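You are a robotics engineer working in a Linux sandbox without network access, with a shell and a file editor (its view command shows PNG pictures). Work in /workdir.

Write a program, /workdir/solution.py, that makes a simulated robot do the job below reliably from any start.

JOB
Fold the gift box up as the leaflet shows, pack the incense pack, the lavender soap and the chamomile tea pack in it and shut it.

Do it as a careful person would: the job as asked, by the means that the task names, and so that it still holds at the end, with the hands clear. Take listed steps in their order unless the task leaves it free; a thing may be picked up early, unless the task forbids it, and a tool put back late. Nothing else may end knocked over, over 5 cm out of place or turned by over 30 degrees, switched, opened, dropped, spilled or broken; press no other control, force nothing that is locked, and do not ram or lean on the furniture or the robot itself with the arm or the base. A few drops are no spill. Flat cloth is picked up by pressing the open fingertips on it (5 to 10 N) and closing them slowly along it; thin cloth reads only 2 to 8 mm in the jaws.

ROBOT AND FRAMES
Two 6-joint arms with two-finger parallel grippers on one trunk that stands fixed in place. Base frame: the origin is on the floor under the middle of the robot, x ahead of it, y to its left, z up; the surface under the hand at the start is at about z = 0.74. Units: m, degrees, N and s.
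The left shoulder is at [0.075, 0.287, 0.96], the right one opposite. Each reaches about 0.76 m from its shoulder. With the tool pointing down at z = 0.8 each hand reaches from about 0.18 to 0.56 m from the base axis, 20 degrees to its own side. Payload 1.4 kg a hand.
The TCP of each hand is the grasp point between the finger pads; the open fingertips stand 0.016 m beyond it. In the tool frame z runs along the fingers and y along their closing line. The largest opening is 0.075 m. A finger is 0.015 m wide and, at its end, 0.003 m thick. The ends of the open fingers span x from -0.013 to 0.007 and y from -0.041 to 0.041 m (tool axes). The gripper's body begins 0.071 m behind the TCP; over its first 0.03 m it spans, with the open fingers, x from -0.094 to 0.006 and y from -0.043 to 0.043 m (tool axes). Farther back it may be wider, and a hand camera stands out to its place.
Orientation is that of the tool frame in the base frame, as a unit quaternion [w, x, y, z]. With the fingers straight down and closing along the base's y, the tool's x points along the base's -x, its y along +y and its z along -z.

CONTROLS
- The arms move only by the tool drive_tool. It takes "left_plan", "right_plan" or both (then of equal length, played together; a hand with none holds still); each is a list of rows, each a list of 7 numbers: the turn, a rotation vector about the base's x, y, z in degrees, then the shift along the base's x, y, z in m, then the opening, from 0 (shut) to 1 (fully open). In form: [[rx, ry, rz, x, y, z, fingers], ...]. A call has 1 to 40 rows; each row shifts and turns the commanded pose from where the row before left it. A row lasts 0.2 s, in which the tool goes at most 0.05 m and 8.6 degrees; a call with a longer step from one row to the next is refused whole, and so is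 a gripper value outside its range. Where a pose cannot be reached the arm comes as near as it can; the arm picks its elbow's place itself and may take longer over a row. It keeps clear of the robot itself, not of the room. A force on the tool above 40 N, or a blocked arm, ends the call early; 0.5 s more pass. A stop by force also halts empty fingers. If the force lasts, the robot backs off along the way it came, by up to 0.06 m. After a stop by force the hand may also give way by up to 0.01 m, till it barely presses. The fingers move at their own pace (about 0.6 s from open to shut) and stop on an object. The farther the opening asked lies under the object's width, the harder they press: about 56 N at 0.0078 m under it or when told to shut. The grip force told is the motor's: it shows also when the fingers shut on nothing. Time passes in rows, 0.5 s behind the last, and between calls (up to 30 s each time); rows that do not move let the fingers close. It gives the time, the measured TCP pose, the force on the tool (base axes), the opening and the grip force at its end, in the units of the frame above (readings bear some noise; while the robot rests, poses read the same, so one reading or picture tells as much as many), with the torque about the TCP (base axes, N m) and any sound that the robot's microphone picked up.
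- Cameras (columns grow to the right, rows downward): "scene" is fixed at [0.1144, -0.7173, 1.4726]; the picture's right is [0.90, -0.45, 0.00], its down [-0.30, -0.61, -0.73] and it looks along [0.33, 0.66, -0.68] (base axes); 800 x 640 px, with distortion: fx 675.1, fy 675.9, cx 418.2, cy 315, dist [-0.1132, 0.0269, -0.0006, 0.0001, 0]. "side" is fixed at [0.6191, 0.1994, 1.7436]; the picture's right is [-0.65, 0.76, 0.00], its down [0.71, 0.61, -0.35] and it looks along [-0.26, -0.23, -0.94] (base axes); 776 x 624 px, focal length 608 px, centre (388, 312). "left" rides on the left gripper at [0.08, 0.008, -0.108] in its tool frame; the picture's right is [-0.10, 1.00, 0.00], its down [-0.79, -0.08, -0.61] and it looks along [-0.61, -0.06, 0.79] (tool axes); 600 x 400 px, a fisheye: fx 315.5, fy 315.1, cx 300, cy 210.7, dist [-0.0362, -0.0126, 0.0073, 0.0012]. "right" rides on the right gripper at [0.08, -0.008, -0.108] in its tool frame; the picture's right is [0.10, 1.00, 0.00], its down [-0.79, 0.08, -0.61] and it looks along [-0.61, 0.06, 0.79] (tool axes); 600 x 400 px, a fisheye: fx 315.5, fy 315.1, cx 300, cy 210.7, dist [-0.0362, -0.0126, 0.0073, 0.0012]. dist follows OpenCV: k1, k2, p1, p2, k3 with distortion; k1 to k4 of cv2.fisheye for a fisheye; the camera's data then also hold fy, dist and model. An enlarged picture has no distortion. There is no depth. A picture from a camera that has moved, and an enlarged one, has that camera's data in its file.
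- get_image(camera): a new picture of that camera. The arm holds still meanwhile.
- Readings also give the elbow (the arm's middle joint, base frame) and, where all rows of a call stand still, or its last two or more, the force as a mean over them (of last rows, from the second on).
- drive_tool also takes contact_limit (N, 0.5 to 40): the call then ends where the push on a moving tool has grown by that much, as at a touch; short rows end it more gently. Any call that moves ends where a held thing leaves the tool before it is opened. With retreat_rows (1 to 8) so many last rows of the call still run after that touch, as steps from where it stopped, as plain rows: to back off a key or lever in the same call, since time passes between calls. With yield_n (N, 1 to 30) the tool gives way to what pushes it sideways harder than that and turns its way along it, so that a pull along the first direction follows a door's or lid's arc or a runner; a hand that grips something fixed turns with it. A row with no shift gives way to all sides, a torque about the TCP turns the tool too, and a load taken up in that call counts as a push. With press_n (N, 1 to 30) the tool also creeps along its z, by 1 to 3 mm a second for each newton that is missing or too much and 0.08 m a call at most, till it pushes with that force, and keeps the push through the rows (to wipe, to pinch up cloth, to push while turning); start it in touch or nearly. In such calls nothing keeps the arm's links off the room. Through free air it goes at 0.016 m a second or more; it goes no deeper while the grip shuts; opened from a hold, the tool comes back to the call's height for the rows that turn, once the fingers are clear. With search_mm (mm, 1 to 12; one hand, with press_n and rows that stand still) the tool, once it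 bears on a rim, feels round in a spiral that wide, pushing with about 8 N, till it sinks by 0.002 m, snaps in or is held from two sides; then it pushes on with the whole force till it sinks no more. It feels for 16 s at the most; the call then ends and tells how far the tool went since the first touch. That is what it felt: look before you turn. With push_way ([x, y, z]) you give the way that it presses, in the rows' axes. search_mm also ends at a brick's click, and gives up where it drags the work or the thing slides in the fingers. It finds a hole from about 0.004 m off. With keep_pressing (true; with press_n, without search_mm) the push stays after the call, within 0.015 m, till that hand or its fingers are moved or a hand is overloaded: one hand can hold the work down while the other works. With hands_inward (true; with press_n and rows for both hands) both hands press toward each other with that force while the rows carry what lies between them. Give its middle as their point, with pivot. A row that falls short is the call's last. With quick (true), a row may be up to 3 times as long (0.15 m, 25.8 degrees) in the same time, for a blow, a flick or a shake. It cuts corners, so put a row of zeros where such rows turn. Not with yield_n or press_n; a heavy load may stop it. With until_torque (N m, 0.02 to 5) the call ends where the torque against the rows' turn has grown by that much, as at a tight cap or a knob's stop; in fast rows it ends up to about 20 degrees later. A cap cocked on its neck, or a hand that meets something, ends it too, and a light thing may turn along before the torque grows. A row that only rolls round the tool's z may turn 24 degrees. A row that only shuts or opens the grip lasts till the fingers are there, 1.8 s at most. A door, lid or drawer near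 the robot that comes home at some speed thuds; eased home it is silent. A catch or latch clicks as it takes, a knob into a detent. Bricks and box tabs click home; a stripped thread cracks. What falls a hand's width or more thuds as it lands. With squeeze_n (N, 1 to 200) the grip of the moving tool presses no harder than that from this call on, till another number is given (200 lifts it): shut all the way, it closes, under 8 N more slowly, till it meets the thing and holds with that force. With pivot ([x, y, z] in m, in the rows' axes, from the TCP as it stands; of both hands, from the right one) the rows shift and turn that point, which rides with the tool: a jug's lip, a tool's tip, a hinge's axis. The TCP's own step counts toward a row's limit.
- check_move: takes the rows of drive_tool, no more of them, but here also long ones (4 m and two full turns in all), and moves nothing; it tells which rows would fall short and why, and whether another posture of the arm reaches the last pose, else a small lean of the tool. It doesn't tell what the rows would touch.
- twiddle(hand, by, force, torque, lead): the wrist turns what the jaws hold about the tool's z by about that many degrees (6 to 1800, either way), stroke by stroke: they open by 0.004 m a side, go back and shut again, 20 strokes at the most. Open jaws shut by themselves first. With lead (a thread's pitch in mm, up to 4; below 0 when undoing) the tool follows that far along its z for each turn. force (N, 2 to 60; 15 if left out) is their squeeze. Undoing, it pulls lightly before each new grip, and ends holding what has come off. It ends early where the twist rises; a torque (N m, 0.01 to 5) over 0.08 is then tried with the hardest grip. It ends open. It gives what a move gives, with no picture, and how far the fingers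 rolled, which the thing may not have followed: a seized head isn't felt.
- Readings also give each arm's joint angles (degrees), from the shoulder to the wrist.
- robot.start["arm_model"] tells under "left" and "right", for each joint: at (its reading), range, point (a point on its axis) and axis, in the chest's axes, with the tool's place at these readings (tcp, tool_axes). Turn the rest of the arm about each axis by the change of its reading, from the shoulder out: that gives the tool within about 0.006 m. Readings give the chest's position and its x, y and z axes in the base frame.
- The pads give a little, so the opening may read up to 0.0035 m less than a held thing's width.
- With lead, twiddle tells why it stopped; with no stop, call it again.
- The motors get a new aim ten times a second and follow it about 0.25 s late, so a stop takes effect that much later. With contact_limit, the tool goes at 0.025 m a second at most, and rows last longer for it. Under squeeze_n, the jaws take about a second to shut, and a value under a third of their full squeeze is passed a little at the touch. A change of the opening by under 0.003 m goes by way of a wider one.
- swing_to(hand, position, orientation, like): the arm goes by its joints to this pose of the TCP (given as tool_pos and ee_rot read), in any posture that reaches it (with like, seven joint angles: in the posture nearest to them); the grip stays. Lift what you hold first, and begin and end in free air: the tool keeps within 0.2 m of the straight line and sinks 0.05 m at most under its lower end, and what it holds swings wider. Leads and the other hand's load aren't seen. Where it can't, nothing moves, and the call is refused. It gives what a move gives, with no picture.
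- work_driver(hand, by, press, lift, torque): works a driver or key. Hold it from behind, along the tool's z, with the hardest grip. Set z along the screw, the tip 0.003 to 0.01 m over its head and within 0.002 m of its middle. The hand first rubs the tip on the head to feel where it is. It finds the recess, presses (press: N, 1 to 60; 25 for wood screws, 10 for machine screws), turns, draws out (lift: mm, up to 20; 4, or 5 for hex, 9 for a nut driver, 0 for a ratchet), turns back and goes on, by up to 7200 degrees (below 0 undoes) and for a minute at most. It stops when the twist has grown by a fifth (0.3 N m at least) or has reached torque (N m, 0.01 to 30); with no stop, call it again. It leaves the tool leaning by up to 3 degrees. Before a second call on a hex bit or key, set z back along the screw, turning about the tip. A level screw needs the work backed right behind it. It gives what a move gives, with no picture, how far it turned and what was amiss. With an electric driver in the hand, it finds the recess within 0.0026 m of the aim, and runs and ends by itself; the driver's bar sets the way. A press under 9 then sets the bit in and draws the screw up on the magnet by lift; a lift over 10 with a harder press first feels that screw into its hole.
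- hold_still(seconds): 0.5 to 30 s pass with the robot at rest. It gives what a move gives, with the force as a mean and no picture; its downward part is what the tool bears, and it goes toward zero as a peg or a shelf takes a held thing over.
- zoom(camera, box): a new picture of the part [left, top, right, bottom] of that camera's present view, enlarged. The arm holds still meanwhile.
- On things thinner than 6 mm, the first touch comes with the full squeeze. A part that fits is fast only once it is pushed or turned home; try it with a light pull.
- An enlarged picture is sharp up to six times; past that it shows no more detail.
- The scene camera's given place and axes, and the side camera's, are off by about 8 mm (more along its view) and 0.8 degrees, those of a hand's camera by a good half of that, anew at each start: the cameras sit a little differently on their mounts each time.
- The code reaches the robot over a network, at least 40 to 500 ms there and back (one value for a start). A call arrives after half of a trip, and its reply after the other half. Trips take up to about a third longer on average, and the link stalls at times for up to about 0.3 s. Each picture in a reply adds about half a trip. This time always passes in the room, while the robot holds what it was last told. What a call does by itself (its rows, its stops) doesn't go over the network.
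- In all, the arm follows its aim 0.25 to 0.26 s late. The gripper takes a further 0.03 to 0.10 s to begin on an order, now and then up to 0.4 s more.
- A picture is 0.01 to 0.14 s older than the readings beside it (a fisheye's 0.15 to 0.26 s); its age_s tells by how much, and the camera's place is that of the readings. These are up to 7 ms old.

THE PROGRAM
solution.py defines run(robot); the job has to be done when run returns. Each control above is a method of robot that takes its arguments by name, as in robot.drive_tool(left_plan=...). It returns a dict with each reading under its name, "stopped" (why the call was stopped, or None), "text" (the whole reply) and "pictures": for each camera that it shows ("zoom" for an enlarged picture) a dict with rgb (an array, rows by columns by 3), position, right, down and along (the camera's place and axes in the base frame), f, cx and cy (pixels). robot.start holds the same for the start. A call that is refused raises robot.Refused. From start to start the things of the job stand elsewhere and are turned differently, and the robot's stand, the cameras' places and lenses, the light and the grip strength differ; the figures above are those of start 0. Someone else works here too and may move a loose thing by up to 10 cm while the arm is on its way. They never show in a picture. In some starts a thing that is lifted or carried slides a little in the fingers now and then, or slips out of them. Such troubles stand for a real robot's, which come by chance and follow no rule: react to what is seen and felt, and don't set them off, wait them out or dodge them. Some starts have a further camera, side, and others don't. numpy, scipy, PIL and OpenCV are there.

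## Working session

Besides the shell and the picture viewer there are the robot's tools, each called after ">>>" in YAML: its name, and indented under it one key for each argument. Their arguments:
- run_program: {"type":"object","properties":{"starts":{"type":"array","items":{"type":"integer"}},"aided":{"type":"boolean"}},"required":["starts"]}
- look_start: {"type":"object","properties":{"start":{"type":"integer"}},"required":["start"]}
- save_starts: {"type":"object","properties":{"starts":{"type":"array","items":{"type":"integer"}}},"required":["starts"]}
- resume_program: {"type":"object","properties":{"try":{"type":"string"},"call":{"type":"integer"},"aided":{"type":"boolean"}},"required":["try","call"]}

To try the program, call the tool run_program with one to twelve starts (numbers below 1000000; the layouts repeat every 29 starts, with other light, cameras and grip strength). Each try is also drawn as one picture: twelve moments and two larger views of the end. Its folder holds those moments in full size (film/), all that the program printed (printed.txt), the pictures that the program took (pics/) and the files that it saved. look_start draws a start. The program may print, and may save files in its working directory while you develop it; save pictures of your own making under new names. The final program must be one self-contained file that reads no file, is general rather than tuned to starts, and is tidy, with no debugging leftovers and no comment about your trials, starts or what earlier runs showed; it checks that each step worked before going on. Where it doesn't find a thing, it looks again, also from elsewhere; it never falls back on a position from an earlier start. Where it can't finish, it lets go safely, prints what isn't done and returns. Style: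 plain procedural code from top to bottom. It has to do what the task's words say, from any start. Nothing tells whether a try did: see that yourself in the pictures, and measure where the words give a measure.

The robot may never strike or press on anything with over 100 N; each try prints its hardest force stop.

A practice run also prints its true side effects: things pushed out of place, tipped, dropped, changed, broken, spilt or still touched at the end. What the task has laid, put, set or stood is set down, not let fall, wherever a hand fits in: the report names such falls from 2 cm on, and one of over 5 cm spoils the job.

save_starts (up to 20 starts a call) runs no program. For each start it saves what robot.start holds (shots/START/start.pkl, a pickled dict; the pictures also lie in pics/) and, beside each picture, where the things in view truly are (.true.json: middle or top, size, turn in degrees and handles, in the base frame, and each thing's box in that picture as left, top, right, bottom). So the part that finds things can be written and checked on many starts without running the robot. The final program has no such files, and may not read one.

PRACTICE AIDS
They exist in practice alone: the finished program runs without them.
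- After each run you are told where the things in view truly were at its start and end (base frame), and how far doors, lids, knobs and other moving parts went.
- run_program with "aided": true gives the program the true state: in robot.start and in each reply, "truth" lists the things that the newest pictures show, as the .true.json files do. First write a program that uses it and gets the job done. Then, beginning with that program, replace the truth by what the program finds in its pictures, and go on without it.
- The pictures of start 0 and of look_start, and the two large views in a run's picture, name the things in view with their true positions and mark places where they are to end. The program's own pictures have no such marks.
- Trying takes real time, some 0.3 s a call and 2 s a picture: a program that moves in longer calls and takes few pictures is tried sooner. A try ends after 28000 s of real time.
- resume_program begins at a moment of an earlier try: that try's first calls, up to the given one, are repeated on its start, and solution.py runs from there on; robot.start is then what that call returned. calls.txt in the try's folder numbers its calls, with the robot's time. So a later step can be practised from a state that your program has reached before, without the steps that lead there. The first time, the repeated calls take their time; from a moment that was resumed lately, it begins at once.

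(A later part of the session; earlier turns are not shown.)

View /workdir/v/a.jpg

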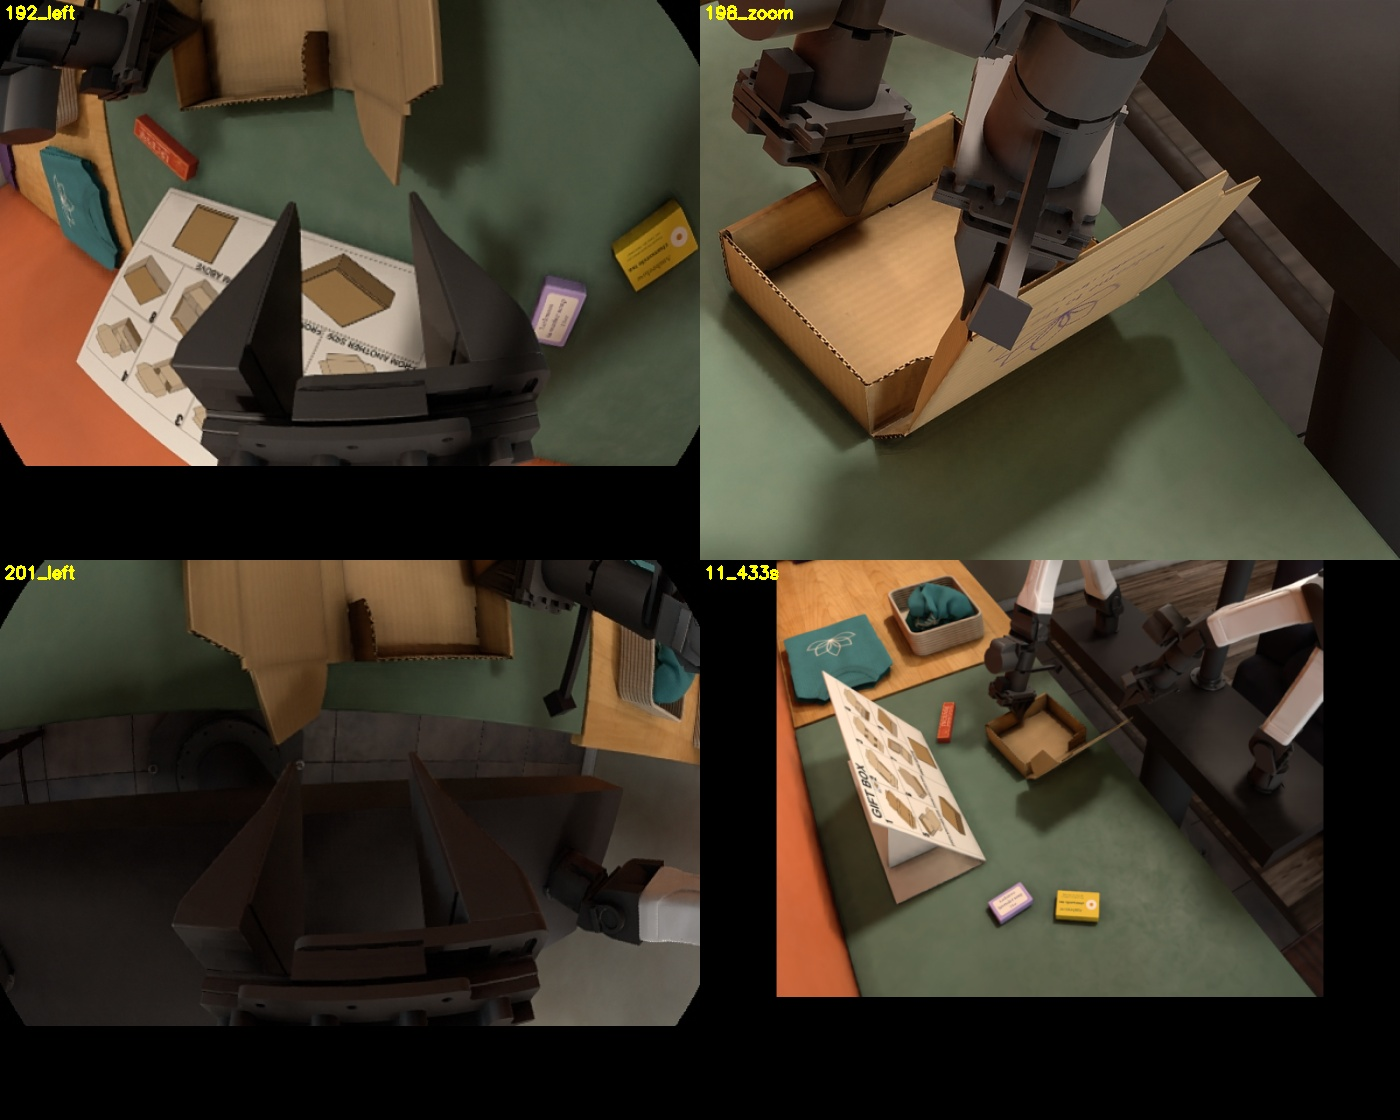

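```bash
cd /workdir; ls; wc -l src/*.py
```

```text
run 043: pusher on sides too soft (30 mm lag at 6 N; reached 124; near side missed) -> use pinch-rotate for big creases. Ear push with holder OK (128->74). Drag converges slowly (slips 40%, lag 15 mm). tools/refit.py 043 "[-3]". tools/opt2.py = search helpers using steps.py.
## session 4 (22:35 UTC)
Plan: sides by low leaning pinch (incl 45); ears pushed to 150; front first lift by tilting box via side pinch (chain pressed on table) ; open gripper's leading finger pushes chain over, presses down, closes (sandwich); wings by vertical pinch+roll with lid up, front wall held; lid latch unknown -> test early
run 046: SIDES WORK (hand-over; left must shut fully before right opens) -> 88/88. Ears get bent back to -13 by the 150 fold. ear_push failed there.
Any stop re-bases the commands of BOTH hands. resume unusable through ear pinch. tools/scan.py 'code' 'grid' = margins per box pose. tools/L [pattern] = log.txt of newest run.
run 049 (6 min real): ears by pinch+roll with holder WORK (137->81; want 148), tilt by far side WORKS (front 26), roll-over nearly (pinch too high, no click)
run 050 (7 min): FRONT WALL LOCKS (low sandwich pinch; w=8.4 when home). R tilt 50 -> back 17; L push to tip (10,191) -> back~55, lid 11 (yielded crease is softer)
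log.pkl
log.txt
mk.sh
pics
runs
shots
solution.py
src
start0
tools
v
w
   35 src/arm.py
   90 src/base.py
  133 src/d2.py
   74 src/dev.py
   43 src/e1.py
   20 src/e2.py
   24 src/e3.py
   16 src/e4.py
   24 src/e5.py
   21 src/g1.py
   24 src/g2.py
   28 src/g3.py
   23 src/g4.py
   17 src/g5.py
   17 src/g6.py
   10 src/g7.py
    2 src/g8.py
    6 src/g9.py
   39 src/kin.py
  170 src/steps.py
  172 src/vis.py
  988 total
```

```bash
cd /workdir; cat src/base.py
```

```text
import cv2
import numpy as np
from scipy.optimize import least_squares
from scipy.spatial.transform import Rotation

TABLE = 740.0
CARD = 2.8
X, Y, Z = np.eye(3)


def turn(vector):
    """Rotation matrix of a rotation vector in degrees."""
    return Rotation.from_rotvec(np.radians(vector)).as_matrix()


def turn_of(R):
    return np.degrees(Rotation.from_matrix(R).as_rotvec())


def unit(v):
    return v / np.linalg.norm(v, axis=-1, keepdims=True)


def both_halves(half):
    """Outline of a panel that is symmetric in X, from its half at X > 0."""
    return half + [(-x, y) for x, y in half[::-1]]


# name: (parent, point on the crease, axis about which it folds up, outline in the flat blank)
PANELS = {
    'floor': (None, (0, 0), Z, both_halves([(91.6, -81.5), (91.6, 81.5)])),
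    'front': ('floor', (0, -81.5), -X, both_halves([(93, -131), (93, -81.5)])),
    'top': ('front', (0, -129.6), -X, both_halves([(89, -136.5), (89, -129.6)])),
    'inner': ('top', (0, -136.5), -X, both_halves([(86.3, -183.3), (89, -136.5)])),
    'back': ('floor', (0, 81.5), X, both_halves([(91.4, 81.5), (91.4, 130.8)])),
    'lid': ('back', (0, 129.6), X, both_halves([(88.2, 129.6), (88.2, 284)])),
    'flap': ('lid', (0, 282.5), X, both_halves([(82.5, 282.5), (71, 324)])),
}
for s, tag in ((1, '+'), (-1, '-')):
    for name, parent, point, axis, outline in (
            ('side', 'floor', (91.6, 0), -s * Y, [(91.6, -79), (139.8, -79), (139.8, 79), (91.6, 79)]),
            ('ear', 'side' + tag, (0, -78.3), -X, [(95, -78.3), (95, -138.7), (128.2, -138.7), (138, -118), (138, -78.3)]),
            ('rear', 'side' + tag, (0, 78.3), X, [(95, 78.3), (138, 78.3), (138, 114.5), (128.1, 134.4), (95, 134.4)]),
            ('tab', 'inner', (0, 0), Z, [(33, -183.3), (33, -186.3), (68, -186.3), (68, -183.3)]),
            ('wing', 'lid', (87.2, 0), -s * Y, [(87.2, 136.5), (96, 138.4), (103.6, 143.2), (116.6, 159.4), (127.5, 180.5), (127.5, 262), (87.2, 277)])):
        PANELS[name + tag] = (parent, (s * point[0], point[1]), axis, [(s * x, y) for x, y in outline][::s])


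def panel_frames(angles):
    """For each panel (R, t), which carry a point of the flat blank to its place in the box frame."""
    frames = {None: (np.eye(3), np.array([0, 0, CARD / 2]))}
    for name, (parent, point, axis, _) in PANELS.items():
        R, t = frames[parent]
        fold = turn(axis * angles[name]) if angles.get(name) else np.eye(3)
        point = np.array([*point, 0.0])
        frames[name] = (R @ fold, t + R @ (point - fold @ point))
    return frames


def project(cam, P):
    """Pixels of points given in the camera's own axes."""
    x, y, z = P.T
    if cam.get('model') == 'fisheye':
        r = np.hypot(x, y) + 1e-9
        t = np.arctan2(r, z)
        k = np.polyval([*cam['dist'][::-1], 1], np.minimum(t * t, 2)) * t / r
        x, y = k * x, k * y
    else:
        x, y = x / np.maximum(z, 1), y / np.maximum(z, 1)
        if 'dist' in cam:
            k1, k2, p1, p2, k3 = cam['dist']
            r2 = np.minimum(x * x + y * y, 1.2)
            k = 1 + k1 * r2 + k2 * r2 ** 2 + k3 * r2 ** 3
            x, y = x * k + 2 * p1 * x * y + p2 * (r2 + 2 * x * x), y * k + p1 * (r2 + 2 * y * y) + 2 * p2 * x * y
    return np.stack([cam['f'] * x + cam['cx'], cam.get('fy', cam['f']) * y + cam['cy']], -1)


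def camera_pose(cam):
    A = Rotation.from_matrix(np.array([cam['right'], cam['down'], cam['along']]).T).as_matrix()
    return np.array(cam['position']) * 1000, A


def tool_pose(reply, hand):
    w, x, y, z = reply[hand + '_ee_rot']
    return np.array(reply[hand + '_tool_pos']) * 1000, Rotation.from_quat([x, y, z, w]).as_matrix()


def sample(image, uv):
    uv = uv.astype(np.float32)
    return cv2.remap(image, uv[..., 0], uv[..., 1], cv2.INTER_LINEAR, borderMode=cv2.BORDER_REPLICATE)
```

```bash
cd /workdir; cat src/vis.py
```

```text
# ---------------------------------------------------------------- seeing

def finger_outline(side, width, reach=1.0):
    """Points round the tip of one finger, as the hand camera sees it against the background (tool axes)."""
    corners = np.array([(-20, 0, 2.6), (-5.5, 0, 16), (6.5, 0, 16), (6.5, 2.3, 16), (6.5, 6.0, -5)])
    P = np.vstack([np.linspace(a, b, n, endpoint=False) for a, b, n in zip(corners, corners[1:], (14, 12, 4, 24))])
    return P * [1, side, 1] + [0, side * (width / 2 + 0.7), 0]


def calibrate_mount(cam, reply, hand):
    """The hand camera's true place and axes on the tool, from where the open fingertips show in its picture."""
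    (c, A), (p, R) = camera_pose(cam), tool_pose(reply, hand)
    c, A = R.T @ (c - p), R.T @ A
    light = np.log(cv2.GaussianBlur(cam['rgb'].astype(np.float32).sum(2), (0, 0), 0.6) + 30)
    steps = np.arange(-16, 16.1, 0.25)
    shifts = np.stack(np.meshgrid(steps, steps), -1).reshape(-1, 1, 2)
    tips, seen, contrast = [], [], []
    for side in (1, -1):
        P = finger_outline(side, reply[hand + '_grip_width'] * 1000)
        uv = project(cam, (P - c) @ A)
        out = unit(np.gradient(uv, axis=0))[:, ::-1] * [side, -side]
        score = np.minimum(sample(light, uv + shifts + out) - sample(light, uv + shifts - out), 0.8).mean(1)
        tips.append(P[22:34].mean(0))
        seen.append(project(cam, (tips[-1][None] - c) @ A)[0] + shifts[score.argmax(), 0])
        contrast.append(score.max())

    def misfit(x):
        return np.r_[(project(cam, (tips - c - x[:3]) @ turn(x[3:]) @ A) - seen).ravel() / 0.3, x[:3] / 4, x[3:] / 0.3]
    x = least_squares(misfit, np.zeros(6)).x
    return c + x[:3], turn(-x[3:]) @ A, min(contrast)


def edge_points(spacing=6.0):
    """Points along the cut edges of the blank: their panel, place, direction and outward normal."""
    rows = []
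    for k, (_, _, _, outline) in enumerate(PANELS.values()):
        for a, b in zip(np.array(outline), np.roll(outline, -1, 0)):
            d = unit(b - a)
            n = max(1, int(np.linalg.norm(b - a) / spacing))
            for f in (np.arange(n) + 0.5) / n:
                point, out = a + f * (b - a), np.array([d[1], -d[0]])
                if not any(cv2.pointPolygonTest(np.float32(other[3]), tuple(point + 0.5 * out), False) > 0 for other in PANELS.values()):
                    rows.append([k, *point, 0, *d, 0, *out, 0])
    rows = np.array(rows)
    return rows[:, 0].astype(int), rows[:, 1:4], rows[:, 4:7], rows[:, 7:10]


EDGE_PANEL, EDGE_POINT, EDGE_ALONG, EDGE_OUT = edge_points()


def stacked(frames):
    return np.array([frames[n][0] for n in PANELS]), np.array([frames[n][1] for n in PANELS])


def panels_on_rays(frames, eye, P, skip):
    """Whether a panel lies in front of each point P, and whether one lies behind it, as seen from the eye."""
    before, behind = np.zeros((2, len(P)), bool)
    for k, (name, (_, _, _, outline)) in enumerate(PANELS.items()):
        R, t = frames[name]
        a, b = (eye - t) @ R, (P - t) @ R
        corners = np.array(outline)
        sides = np.roll(corners, -1, 0) - corners
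        for level in (-CARD / 2, CARD / 2):
            f = (a[2] - level) / (a[2] - b[:, 2] + 1e-9)
            d = (a + f[:, None] * (b - a))[:, None, :2] - corners
            hit = (sides[:, 0] * d[..., 1] - sides[:, 1] * d[..., 0] >= 0).all(1) & (skip != k) & (f > 0)
            before |= hit & (f < 1)
            behind |= hit & (f >= 1)
    return before, behind


def visible_edges(cam, eye, A, angles):
    """The edge points that the camera sees: index, place in the flat blank, pixel, outward direction, card behind."""
    frames = panel_frames(angles)
    Rs, ts = stacked(frames)
    R, t = Rs[EDGE_PANEL], ts[EDGE_PANEL]
    view = np.einsum('nji,nj->ni', R, eye - t) - EDGE_POINT
    flat = EDGE_POINT + np.sign(view[:, 2:]) * Z * CARD / 2
    P = np.einsum('nij,nj->ni', R, flat) + t
    away = unit(np.cross(EDGE_ALONG, view))
    away *= np.sign((away * EDGE_OUT).sum(1))[:, None]
    away = np.einsum('nij,nj->ni', R, away)
    uv = project(cam, (P - eye) @ A)
    along = project(cam, (P + np.einsum('nij,nj->ni', R, EDGE_ALONG) - eye) @ A) - uv
    out = unit(along)[:, ::-1] * [1, -1]
    out *= np.sign(((project(cam, (P + away - eye) @ A) - uv) * out).sum(1))[:, None]
    hidden, _ = panels_on_rays(frames, eye, P - 0.7 * away, EDGE_PANEL)
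    crowded = np.logical_or(*panels_on_rays(frames, eye, P + 1.2 * away, EDGE_PANEL))
    height, width = cam['rgb'].shape[:2]
    keep = ~hidden & ((P - eye) @ A[:, 2] > 20) & (uv > 4).all(1) & (uv < [width - 5, height - 5]).all(1)
    return np.nonzero(keep)[0], flat[keep], uv[keep], out[keep], crowded[keep]


def brownness(cam):
    """About 1 on card, about -1 on the cloth, and near 0 on whatever is grey or dark."""
    rgb = cv2.GaussianBlur(cam['rgb'].astype(np.float32), (0, 0), 0.7)
    r, g, b = np.moveaxis(rgb, 2, 0)
    return np.clip((r - g) / (r + g + 25) / 0.13, -1.5, 1.5), rgb


def find_edges(cam, uv, out, crowded, reach):
    """How far along `out` the picture shows each edge, and how plainly."""
    if 'brown' not in cam:
        cam['brown'], cam['soft'] = brownness(cam)
    steps = np.arange(-reach - 3, reach + 3.1, 0.5)
    line = uv[:, None] + steps[:, None] * out[:, None]
    brown, rgb = sample(cam['brown'], line), sample(cam['soft'], line)
    inside, outside = brown[:, :-12], brown[:, 12:]
    dark = 0.6 - rgb[:, 9:-3, 0] / (rgb[:, :-12, 0] + 1)
    plain = np.clip(np.minimum(inside - 0.2, np.maximum(-outside - 0.1, dark)) * 4, 0, 1)
    red = rgb[..., 0] - rgb[..., 1]
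    slope = (red[:, 5:-7] - red[:, 7:-5]) / (rgb[:, :-12, 0] + 20)
    if 'hidden' in cam:
        plain *= sample(cam['hidden'], line)[:, 6:-6] == 0
    score = slope * plain * (~crowded[:, None] | (reach < 6)) * np.exp(-0.5 * (steps[6:-6] / reach) ** 2)
    k = np.clip(score.argmax(1), 1, score.shape[1] - 2)
    a, b, c = (slope[np.arange(len(k)), k + j] for j in (-1, 0, 1))
    fine = np.clip((a - c) / (2 * (a - 2 * b + c) - 1e-9), -1, 1)
    return steps[6:-6][k] + fine / 2, np.clip(score.max(1) / 0.04, 0, 1)


def own_hand(cam, mount, width):
    """The pixels that the camera's own hand hides."""
    c, A = mount
    mask = np.zeros(cam['rgb'].shape[:2], np.uint8)
    for side in (1, -1):
        for part in ([(6.5, 0, 16), (-5.5, 0, 16), (6.5, 3, 16), (6.5, 7, -11), (-34, 0, -11), (-34, 7, -11)],
                     [(6.5, 0, -11), (6.5, 7, -11), (-34, 0, -11), (-58, 0, -33), (6.5, 16, -33), (6.5, 0, -33)],
                     [(6.5, 0, -33), (6.5, 16, -33), (-58, 0, -33), (-98, 0, -45), (6.5, 26, -58), (-98, 26, -58), (6.5, 0, -76)]):
            P = np.array(part) * [1, side, 1] + [0, side * width / 2, 0]
            cv2.fillConvexPoly(mask, cv2.convexHull(project(cam, (P - c) @ A).astype(np.int32)), 1)
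    body = np.array([(x, y, z) for x in (6, -94) for y in (-62, -30, 0, 30, 62) for z in (-60, -90)])
    cv2.fillConvexPoly(mask, cv2.convexHull(project(cam, (body - c) @ A).astype(np.int32)), 1)
    return cv2.dilate(mask, np.ones((9, 9), np.uint8))


def fit_view(cam, eye, A, angles, free, slack, reaches=(20, 10, 5, 3)):
    """Fits the camera's pose in the box frame, and the creases in `free` (name: expected error), to the picture.
    slack: expected error of the pose, as a shift (mm) and a turn (degrees) about the point slack[2]."""
    names = list(free)
    sigma = np.r_[slack[0], slack[0], min(slack[0], 3), min(slack[1], 2), min(slack[1], 2), slack[1], [free[n] for n in names]]
    x = np.zeros(len(sigma))

    def state(x):
        R = turn(x[3:6])
        return R @ (eye - slack[2]) + slack[2] + x[:3], R @ A, {**angles, **{n: angles.get(n, 0) + v for n, v in zip(names, x[6:])}}
    for reach in reaches:
        index, flat, uv, out, crowded = visible_edges(cam, *state(x))
        if len(index) < 10:
            return None
        offset, weight = find_edges(cam, uv, out, crowded, reach)
        goal = (uv * out).sum(1) + offset

        def misfit(x):
            e, B, a = state(x)
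            Rs, ts = stacked(panel_frames(a))
            P = np.einsum('nij,nj->ni', Rs[EDGE_PANEL[index]], flat) + ts[EDGE_PANEL[index]]
            return (project(cam, (P - e) @ B) * out).sum(1) - goal
        J = np.array([misfit(x + d) - misfit(x - d) for d in np.eye(len(x)) * 0.05]).T / 0.1
        for scale in np.geomspace(reach, max(reach / 8, 0.5), 6):
            r = misfit(x)
            w = weight / (1 + (r / scale) ** 2) ** 2 / (2 + scale ** 2)
            H = J.T @ (J * w[:, None]) + np.diag(sigma ** -2.0)
            x = x - np.linalg.solve(H, J.T @ (w * r) + x / sigma ** 2)
    r = misfit(x)
    good = (weight > 0.5) & (abs(r) < 1.2)
    spread = np.sqrt(np.diag(np.linalg.inv(H)))
    e, B, a = state(x)
    return dict(eye=e, A=B, angles=a, spread=spread, good=int(good.sum()), seen=int((weight > 0.5).sum()), rms=float(np.sqrt((r[good] ** 2).mean())) if good.any() else 9,
                debug=(uv, out, offset, weight, crowded, index, r))
```

```bash
cd /workdir; cat src/d2.py
```

```text
import pickle
np.set_printoptions(suppress=True,precision=1,linewidth=200)
HANDS=('left','right')
CMD={}; GR={}; FIX={}; MOUNT={}; ST={}; ANG={}
SH={'left side':'side-','right side':'side+','left front ear':'ear-','right front ear':'ear+','left back ear':'rear-','right back ear':'rear+','front wall':'front','wall top':'top','inner wall':'inner','back wall':'back','lid':'lid','left lid wing':'wing-','right lid wing':'wing+','lid flap':'flap'}
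TRUE={}
def truth(r):
    T={t['name']:t for t in r.get('truth',[])}; s=''
    if 'gift box' in T and 'yaw' in T['gift box']:
        b=T['gift box']; ST['tb']=b; s=f"box {[round(v*1000) for v in b['centre']]} y{b['yaw']:.0f} t{b['tilt']} "
    now={v:T['gift box '+k]['now'] for k,v in SH.items() if 'gift box '+k in T}
    ch={k:v for k,v in now.items() if abs(v-TRUE.get(k,0))>.7}; TRUE.update(ch); ST['now']=now
    return s+' '.join(f"{k}{v:.1f}" for k,v in ch.items())
def setbox():
    b=ST['tb']; ST['o']=np.array(b['centre'][:2]+[.74])*1000; ST['B']=turn([0,0,b['yaw']])
def W(p): return ST['o']+ST['B']@np.array(p,float)
def ori(yaw,pitch=0,roll=0):
    """box frame. yaw: direction of tool +x (camera side); pitch>0: fingers point toward tool +x; roll>0: toward tool +y"""
    return turn([0,0,yaw])@np.diag([1.,-1,-1])@turn([0,pitch,0])@turn([-roll,0,0])
def tip(p,R,f=0,g=0,x=0,z=16,w=None):
    """pose (box frame) that puts the pad's end of finger f at p; g: opening mm"""
    return np.array(p,float)-R@np.array([x,f*(g if w is None else w)/2,z]),R,g
def inbox(h,r=None):
    p,R=tool_pose(r or ST['r'],h); dp,dR=FIX[h]
    return ST['B'].T@(p+dp-ST['o']),ST['B'].T@dR@R
def between(a,b,v,w):
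    d=b[0]-a[0]; rv=turn_of(b[1]@a[1].T)
    n=int(max(1,np.ceil(np.linalg.norm(d)/v-1e-6),np.ceil(np.linalg.norm(rv)/w-1e-6)))
    return [(a[0]+d*f,turn(rv*f)@a[1],a[2]+(b[2]-a[2])*f if b[2]>0 else 0) for f in np.arange(1,n+1)/n]
def path_for(h,wps,v,w):
    path=[(*CMD[h],GR[h])]; dp,dR=FIX[h]
    for wp in wps:
        if isinstance(wp,int): path+=[path[-1]]*wp
        elif isinstance(wp,float): path+=[(*path[-1][:2],wp)]
        else: path+=between(path[-1],(W(wp[0])-dp,dR.T@ST['B']@wp[1],wp[2]),v,w)
    return path[1:]
class Abort(Exception): pass
LOG=[]; say=print
def print(*a):
    LOG.append(f"{ST.get('r',{}).get('time_s',0):.0f} "+' '.join(map(str,a)))
def go(left=None,right=None,v=30,w=7,tag=None,soft=False,**kw):
    robot=ST['robot']; plans={}; bad=False; lost=0
    for h,wps in(('left',left),('right',right)):
        if wps is not None: plans[h]=path_for(h,wps if isinstance(wps,list) else [wps],v,w)
    while any(plans.values()):
        n=min(40,max(map(len,plans.values()))); rows={}
        for h,P in plans.items():
            P+=[P[-1] if P else (*CMD[h],GR[h])]*(n-len(P)); Q=[(*CMD[h],GR[h])]+P[:n]
            rows[h+'_plan']=[[float(x) for x in (*turn_of(b[1]@a[1].T),*(b[0]-a[0])/1000,np.clip(b[2]/75,0,1))] for a,b in zip(Q,Q[1:])]
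        r=robot.drive_tool(**rows,**kw)
        short=[l for l in r['text'].split('\n') if 'reach' in l]
        if r['stopped'] and 'left the tool' in r['stopped'] and lost<4:
            lost+=1; k=int(r['stopped'].split('row ')[1].split()[0].rstrip(':,'))-1; print('  lost',k,n,r['stopped'][:70])
            for h in HANDS: CMD[h]=tool_pose(r,h)
            for h,P in plans.items():
                CMD[h]=tool_pose(r,h); GR[h]=P[k][2]; plans[h]=between((*CMD[h],GR[h]),P[k],30,7)+P[k+1:]
            continue
        for h,P in plans.items(): CMD[h]=P[n-1][:2]; GR[h]=P[n-1][2]; plans[h]=P[n:]
        if r['stopped'] or short:
            print('STOPPED',r['stopped'],[l[:5]+l[l.find('('):] for l in short]); bad=True
            for h in HANDS:
                if r['stopped'] or any(l.startswith(h) for l in short): CMD[h]=tool_pose(r,h)
            break
        for l in r['text'].split('\n'):
            if not l.startswith(('time_s','left_','right_','chest','left joints','right joints')): print('  >>',l)
    ST['r']=r; ST['n']=ST.get('n',0)+1
    t=truth(r) if tag or bad else ''
    if tag or bad:
        s=f"{tag or '':7s}"; Bt=ST['B'].T
        for h in plans:
            pp,RR=tool_pose(r,h); p,R=inbox(h); wd=r[h+'_grip_width']*1000
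            s+=f" {h[0]} e{(Bt@(pp-CMD[h][0])).round()} a{np.linalg.norm(turn_of(RR@CMD[h][1].T)):.0f} F{(Bt@np.array(r[h+'_force'])).round()} T{(Bt@np.array(r[h+'_ft_torque'])*100).round()} w{wd:.1f} g{r[h+'_gripper_force']:.0f} tip{(p+16*R[:,2]).round()}".replace('. ',' ').replace('.]',']').replace('  ',' ')
        print(s,'|',t)
    if bad and not soft: raise Abort()
    return r
def cmdbox(h):
    dp,dR=FIX[h]; return ST['B'].T@(CMD[h][0]+dp-ST['o']),ST['B'].T@dR@CMD[h][1]
def settle(h,pose,tol=.7,n=3):
    """corrects the command until the reading is at the pose"""
    p,R,g=pose; q,Q=cmdbox(h)
    for _ in range(n):
        a,A=inbox(h); d=p-a; t=turn_of(R@A.T)
        if np.linalg.norm(d)<tol and np.linalg.norm(t)<1: break
        q=q+d; Q=turn(t)@Q; go(**{h:[(q,Q,g),1]})
    return q-p,Q@R.T
def calib(h):
    r=ST['robot'].get_image(camera=h); c,A,k=calibrate_mount(r['pictures'][h],ST['r'],h); MOUNT[h]=(c,A); print('mount',h,c,round(k,2))
def see(h,free={},move=False,slack=(8,3),reaches=(20,10,5,3),tries=[{}],quiet=False):
    """look with the hand camera; corrects FIX (and with move the box's place)"""
    r=ST['robot'].get_image(camera=h); cam=r['pictures'][h]; c,A=MOUNT[h]; cam['hidden']=own_hand(cam,MOUNT[h],ST['r'][h+'_grip_width']*1000)
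    p,R=inbox(h); f=max((fit_view(cam,p+R@c,R@A,{**ANG,**t},free,(*slack,p),reaches) for t in tries),key=lambda f: f['good'] if f else 0)
    ST.setdefault('log',[]).append(dict(h=h,cam={k:v for k,v in cam.items() if k not in('brown','soft')},p=p,R=R,mount=MOUNT[h],ang=dict(ANG),free=free,slack=slack,reaches=reaches,true=dict(TRUE),tb=ST['tb'],read={k:v for k,v in ST['r'].items() if k.startswith(h)},fit={k:v for k,v in (f or {}).items() if k!='debug'}))
    if f is None or f['good']<15: print('see failed',f and f['good']); return None
    R1=f['A']@A.T; p1=f['eye']-R1@c; pr,Rr=tool_pose(ST['r'],h); ANG.update(f['angles'])
    if move:
        yaw=turn_of(R1@R.T)[2]; pb=W(p); ST['B']=ST['B']@turn([0,0,-yaw]); ST['o'][:2]=(pb-ST['B']@p1)[:2]
    FIX[h]=(W(p1)-pr,ST['B']@R1@Rr.T)
    if not quiet: print(f" see {h[0]} {f['good']}/{f['seen']} rms{f['rms']:.2f} d{(p1-p).round()} t{turn_of(R1@R.T).round()}",*[f'{n}{ANG[n]:.1f}({TRUE.get(n,0):.0f})' for n in free])
    return f
def zoom(h,box=(170,100,420,260)): ST['robot'].zoom(camera=h,box=list(box))
def look(cam,p,half=150):
    c=ST['cams'][cam]; e,A=camera_pose(c); d=(W(p)-e)@A; u,v=project(c,d[None])[0]; k=c['f']*half/d[2]; H,Wd=c['rgb'].shape[:2]
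    return ST['robot'].zoom(camera=cam,box=[int(max(0,u-k)),int(max(0,v-.8*k)),int(min(Wd,u+k)),int(min(H,v+.8*k))])
def init(robot):
    s=robot.start; ST['robot']=robot; ST['cams']=s.get('pictures',{}); ST['r']=s
    for h in HANDS: CMD[h]=tool_pose(s,h); GR[h]=min(75,s[h+'_grip_width']*1000); FIX[h]=(np.zeros(3),np.eye(3))
    truth(s); setbox()
def resumed(**mounts):
    for h in HANDS:
        y=8 if h=='left' else -8; k=.1*y/8
        MOUNT[h]=(np.array(mounts.get(h,(80,y,-108.))),Rotation.from_matrix(np.array([[-k*.99,.995,0],[-.788,-k*.78,-.611],[-.608,-k*.6,.791]]).T).as_matrix())
    ANG.update(TRUE)
def run(robot):
    init(robot)
    try: main()
    except Abort: print('ABORT')
    finally: pickle.dump(ST.get('log',[]),open('log.pkl','wb')); open('log.txt','w').write('\n'.join(LOG)+'\n'); say(LOG[-1])
def rest(h): return (ST['B'].T@(np.array([270,330 if h=='left' else -330,980.])-ST['o']),ST['B'].T@ori(180),75)

OFF={h:np.zeros(3) for h in HANDS}
def track(gain=.7,limit=30,tag=None,keep=False,v=12,**ways):
    """follows the waypoints with the reading, not with the command"""
    if not keep:
        for h in ways: OFF[h]=np.zeros(3)
    n=len(next(iter(ways.values())))
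    for k in range(n):
        r=go(**{h:[(w[k][0]+OFF[h],*w[k][1:]),1] for h,w in ways.items()},v=v,tag=tag if k==n-1 else None)
        for h,w in ways.items():
            o=OFF[h]+gain*(w[k][0]-inbox(h)[0]); OFF[h]=o*min(1,limit/(np.linalg.norm(o)+1e-9))
    return r
def wait(t,tag='wait'):
    r=ST['robot'].hold_still(seconds=float(t)); ST['r']=r; print(tag,truth(r))
```

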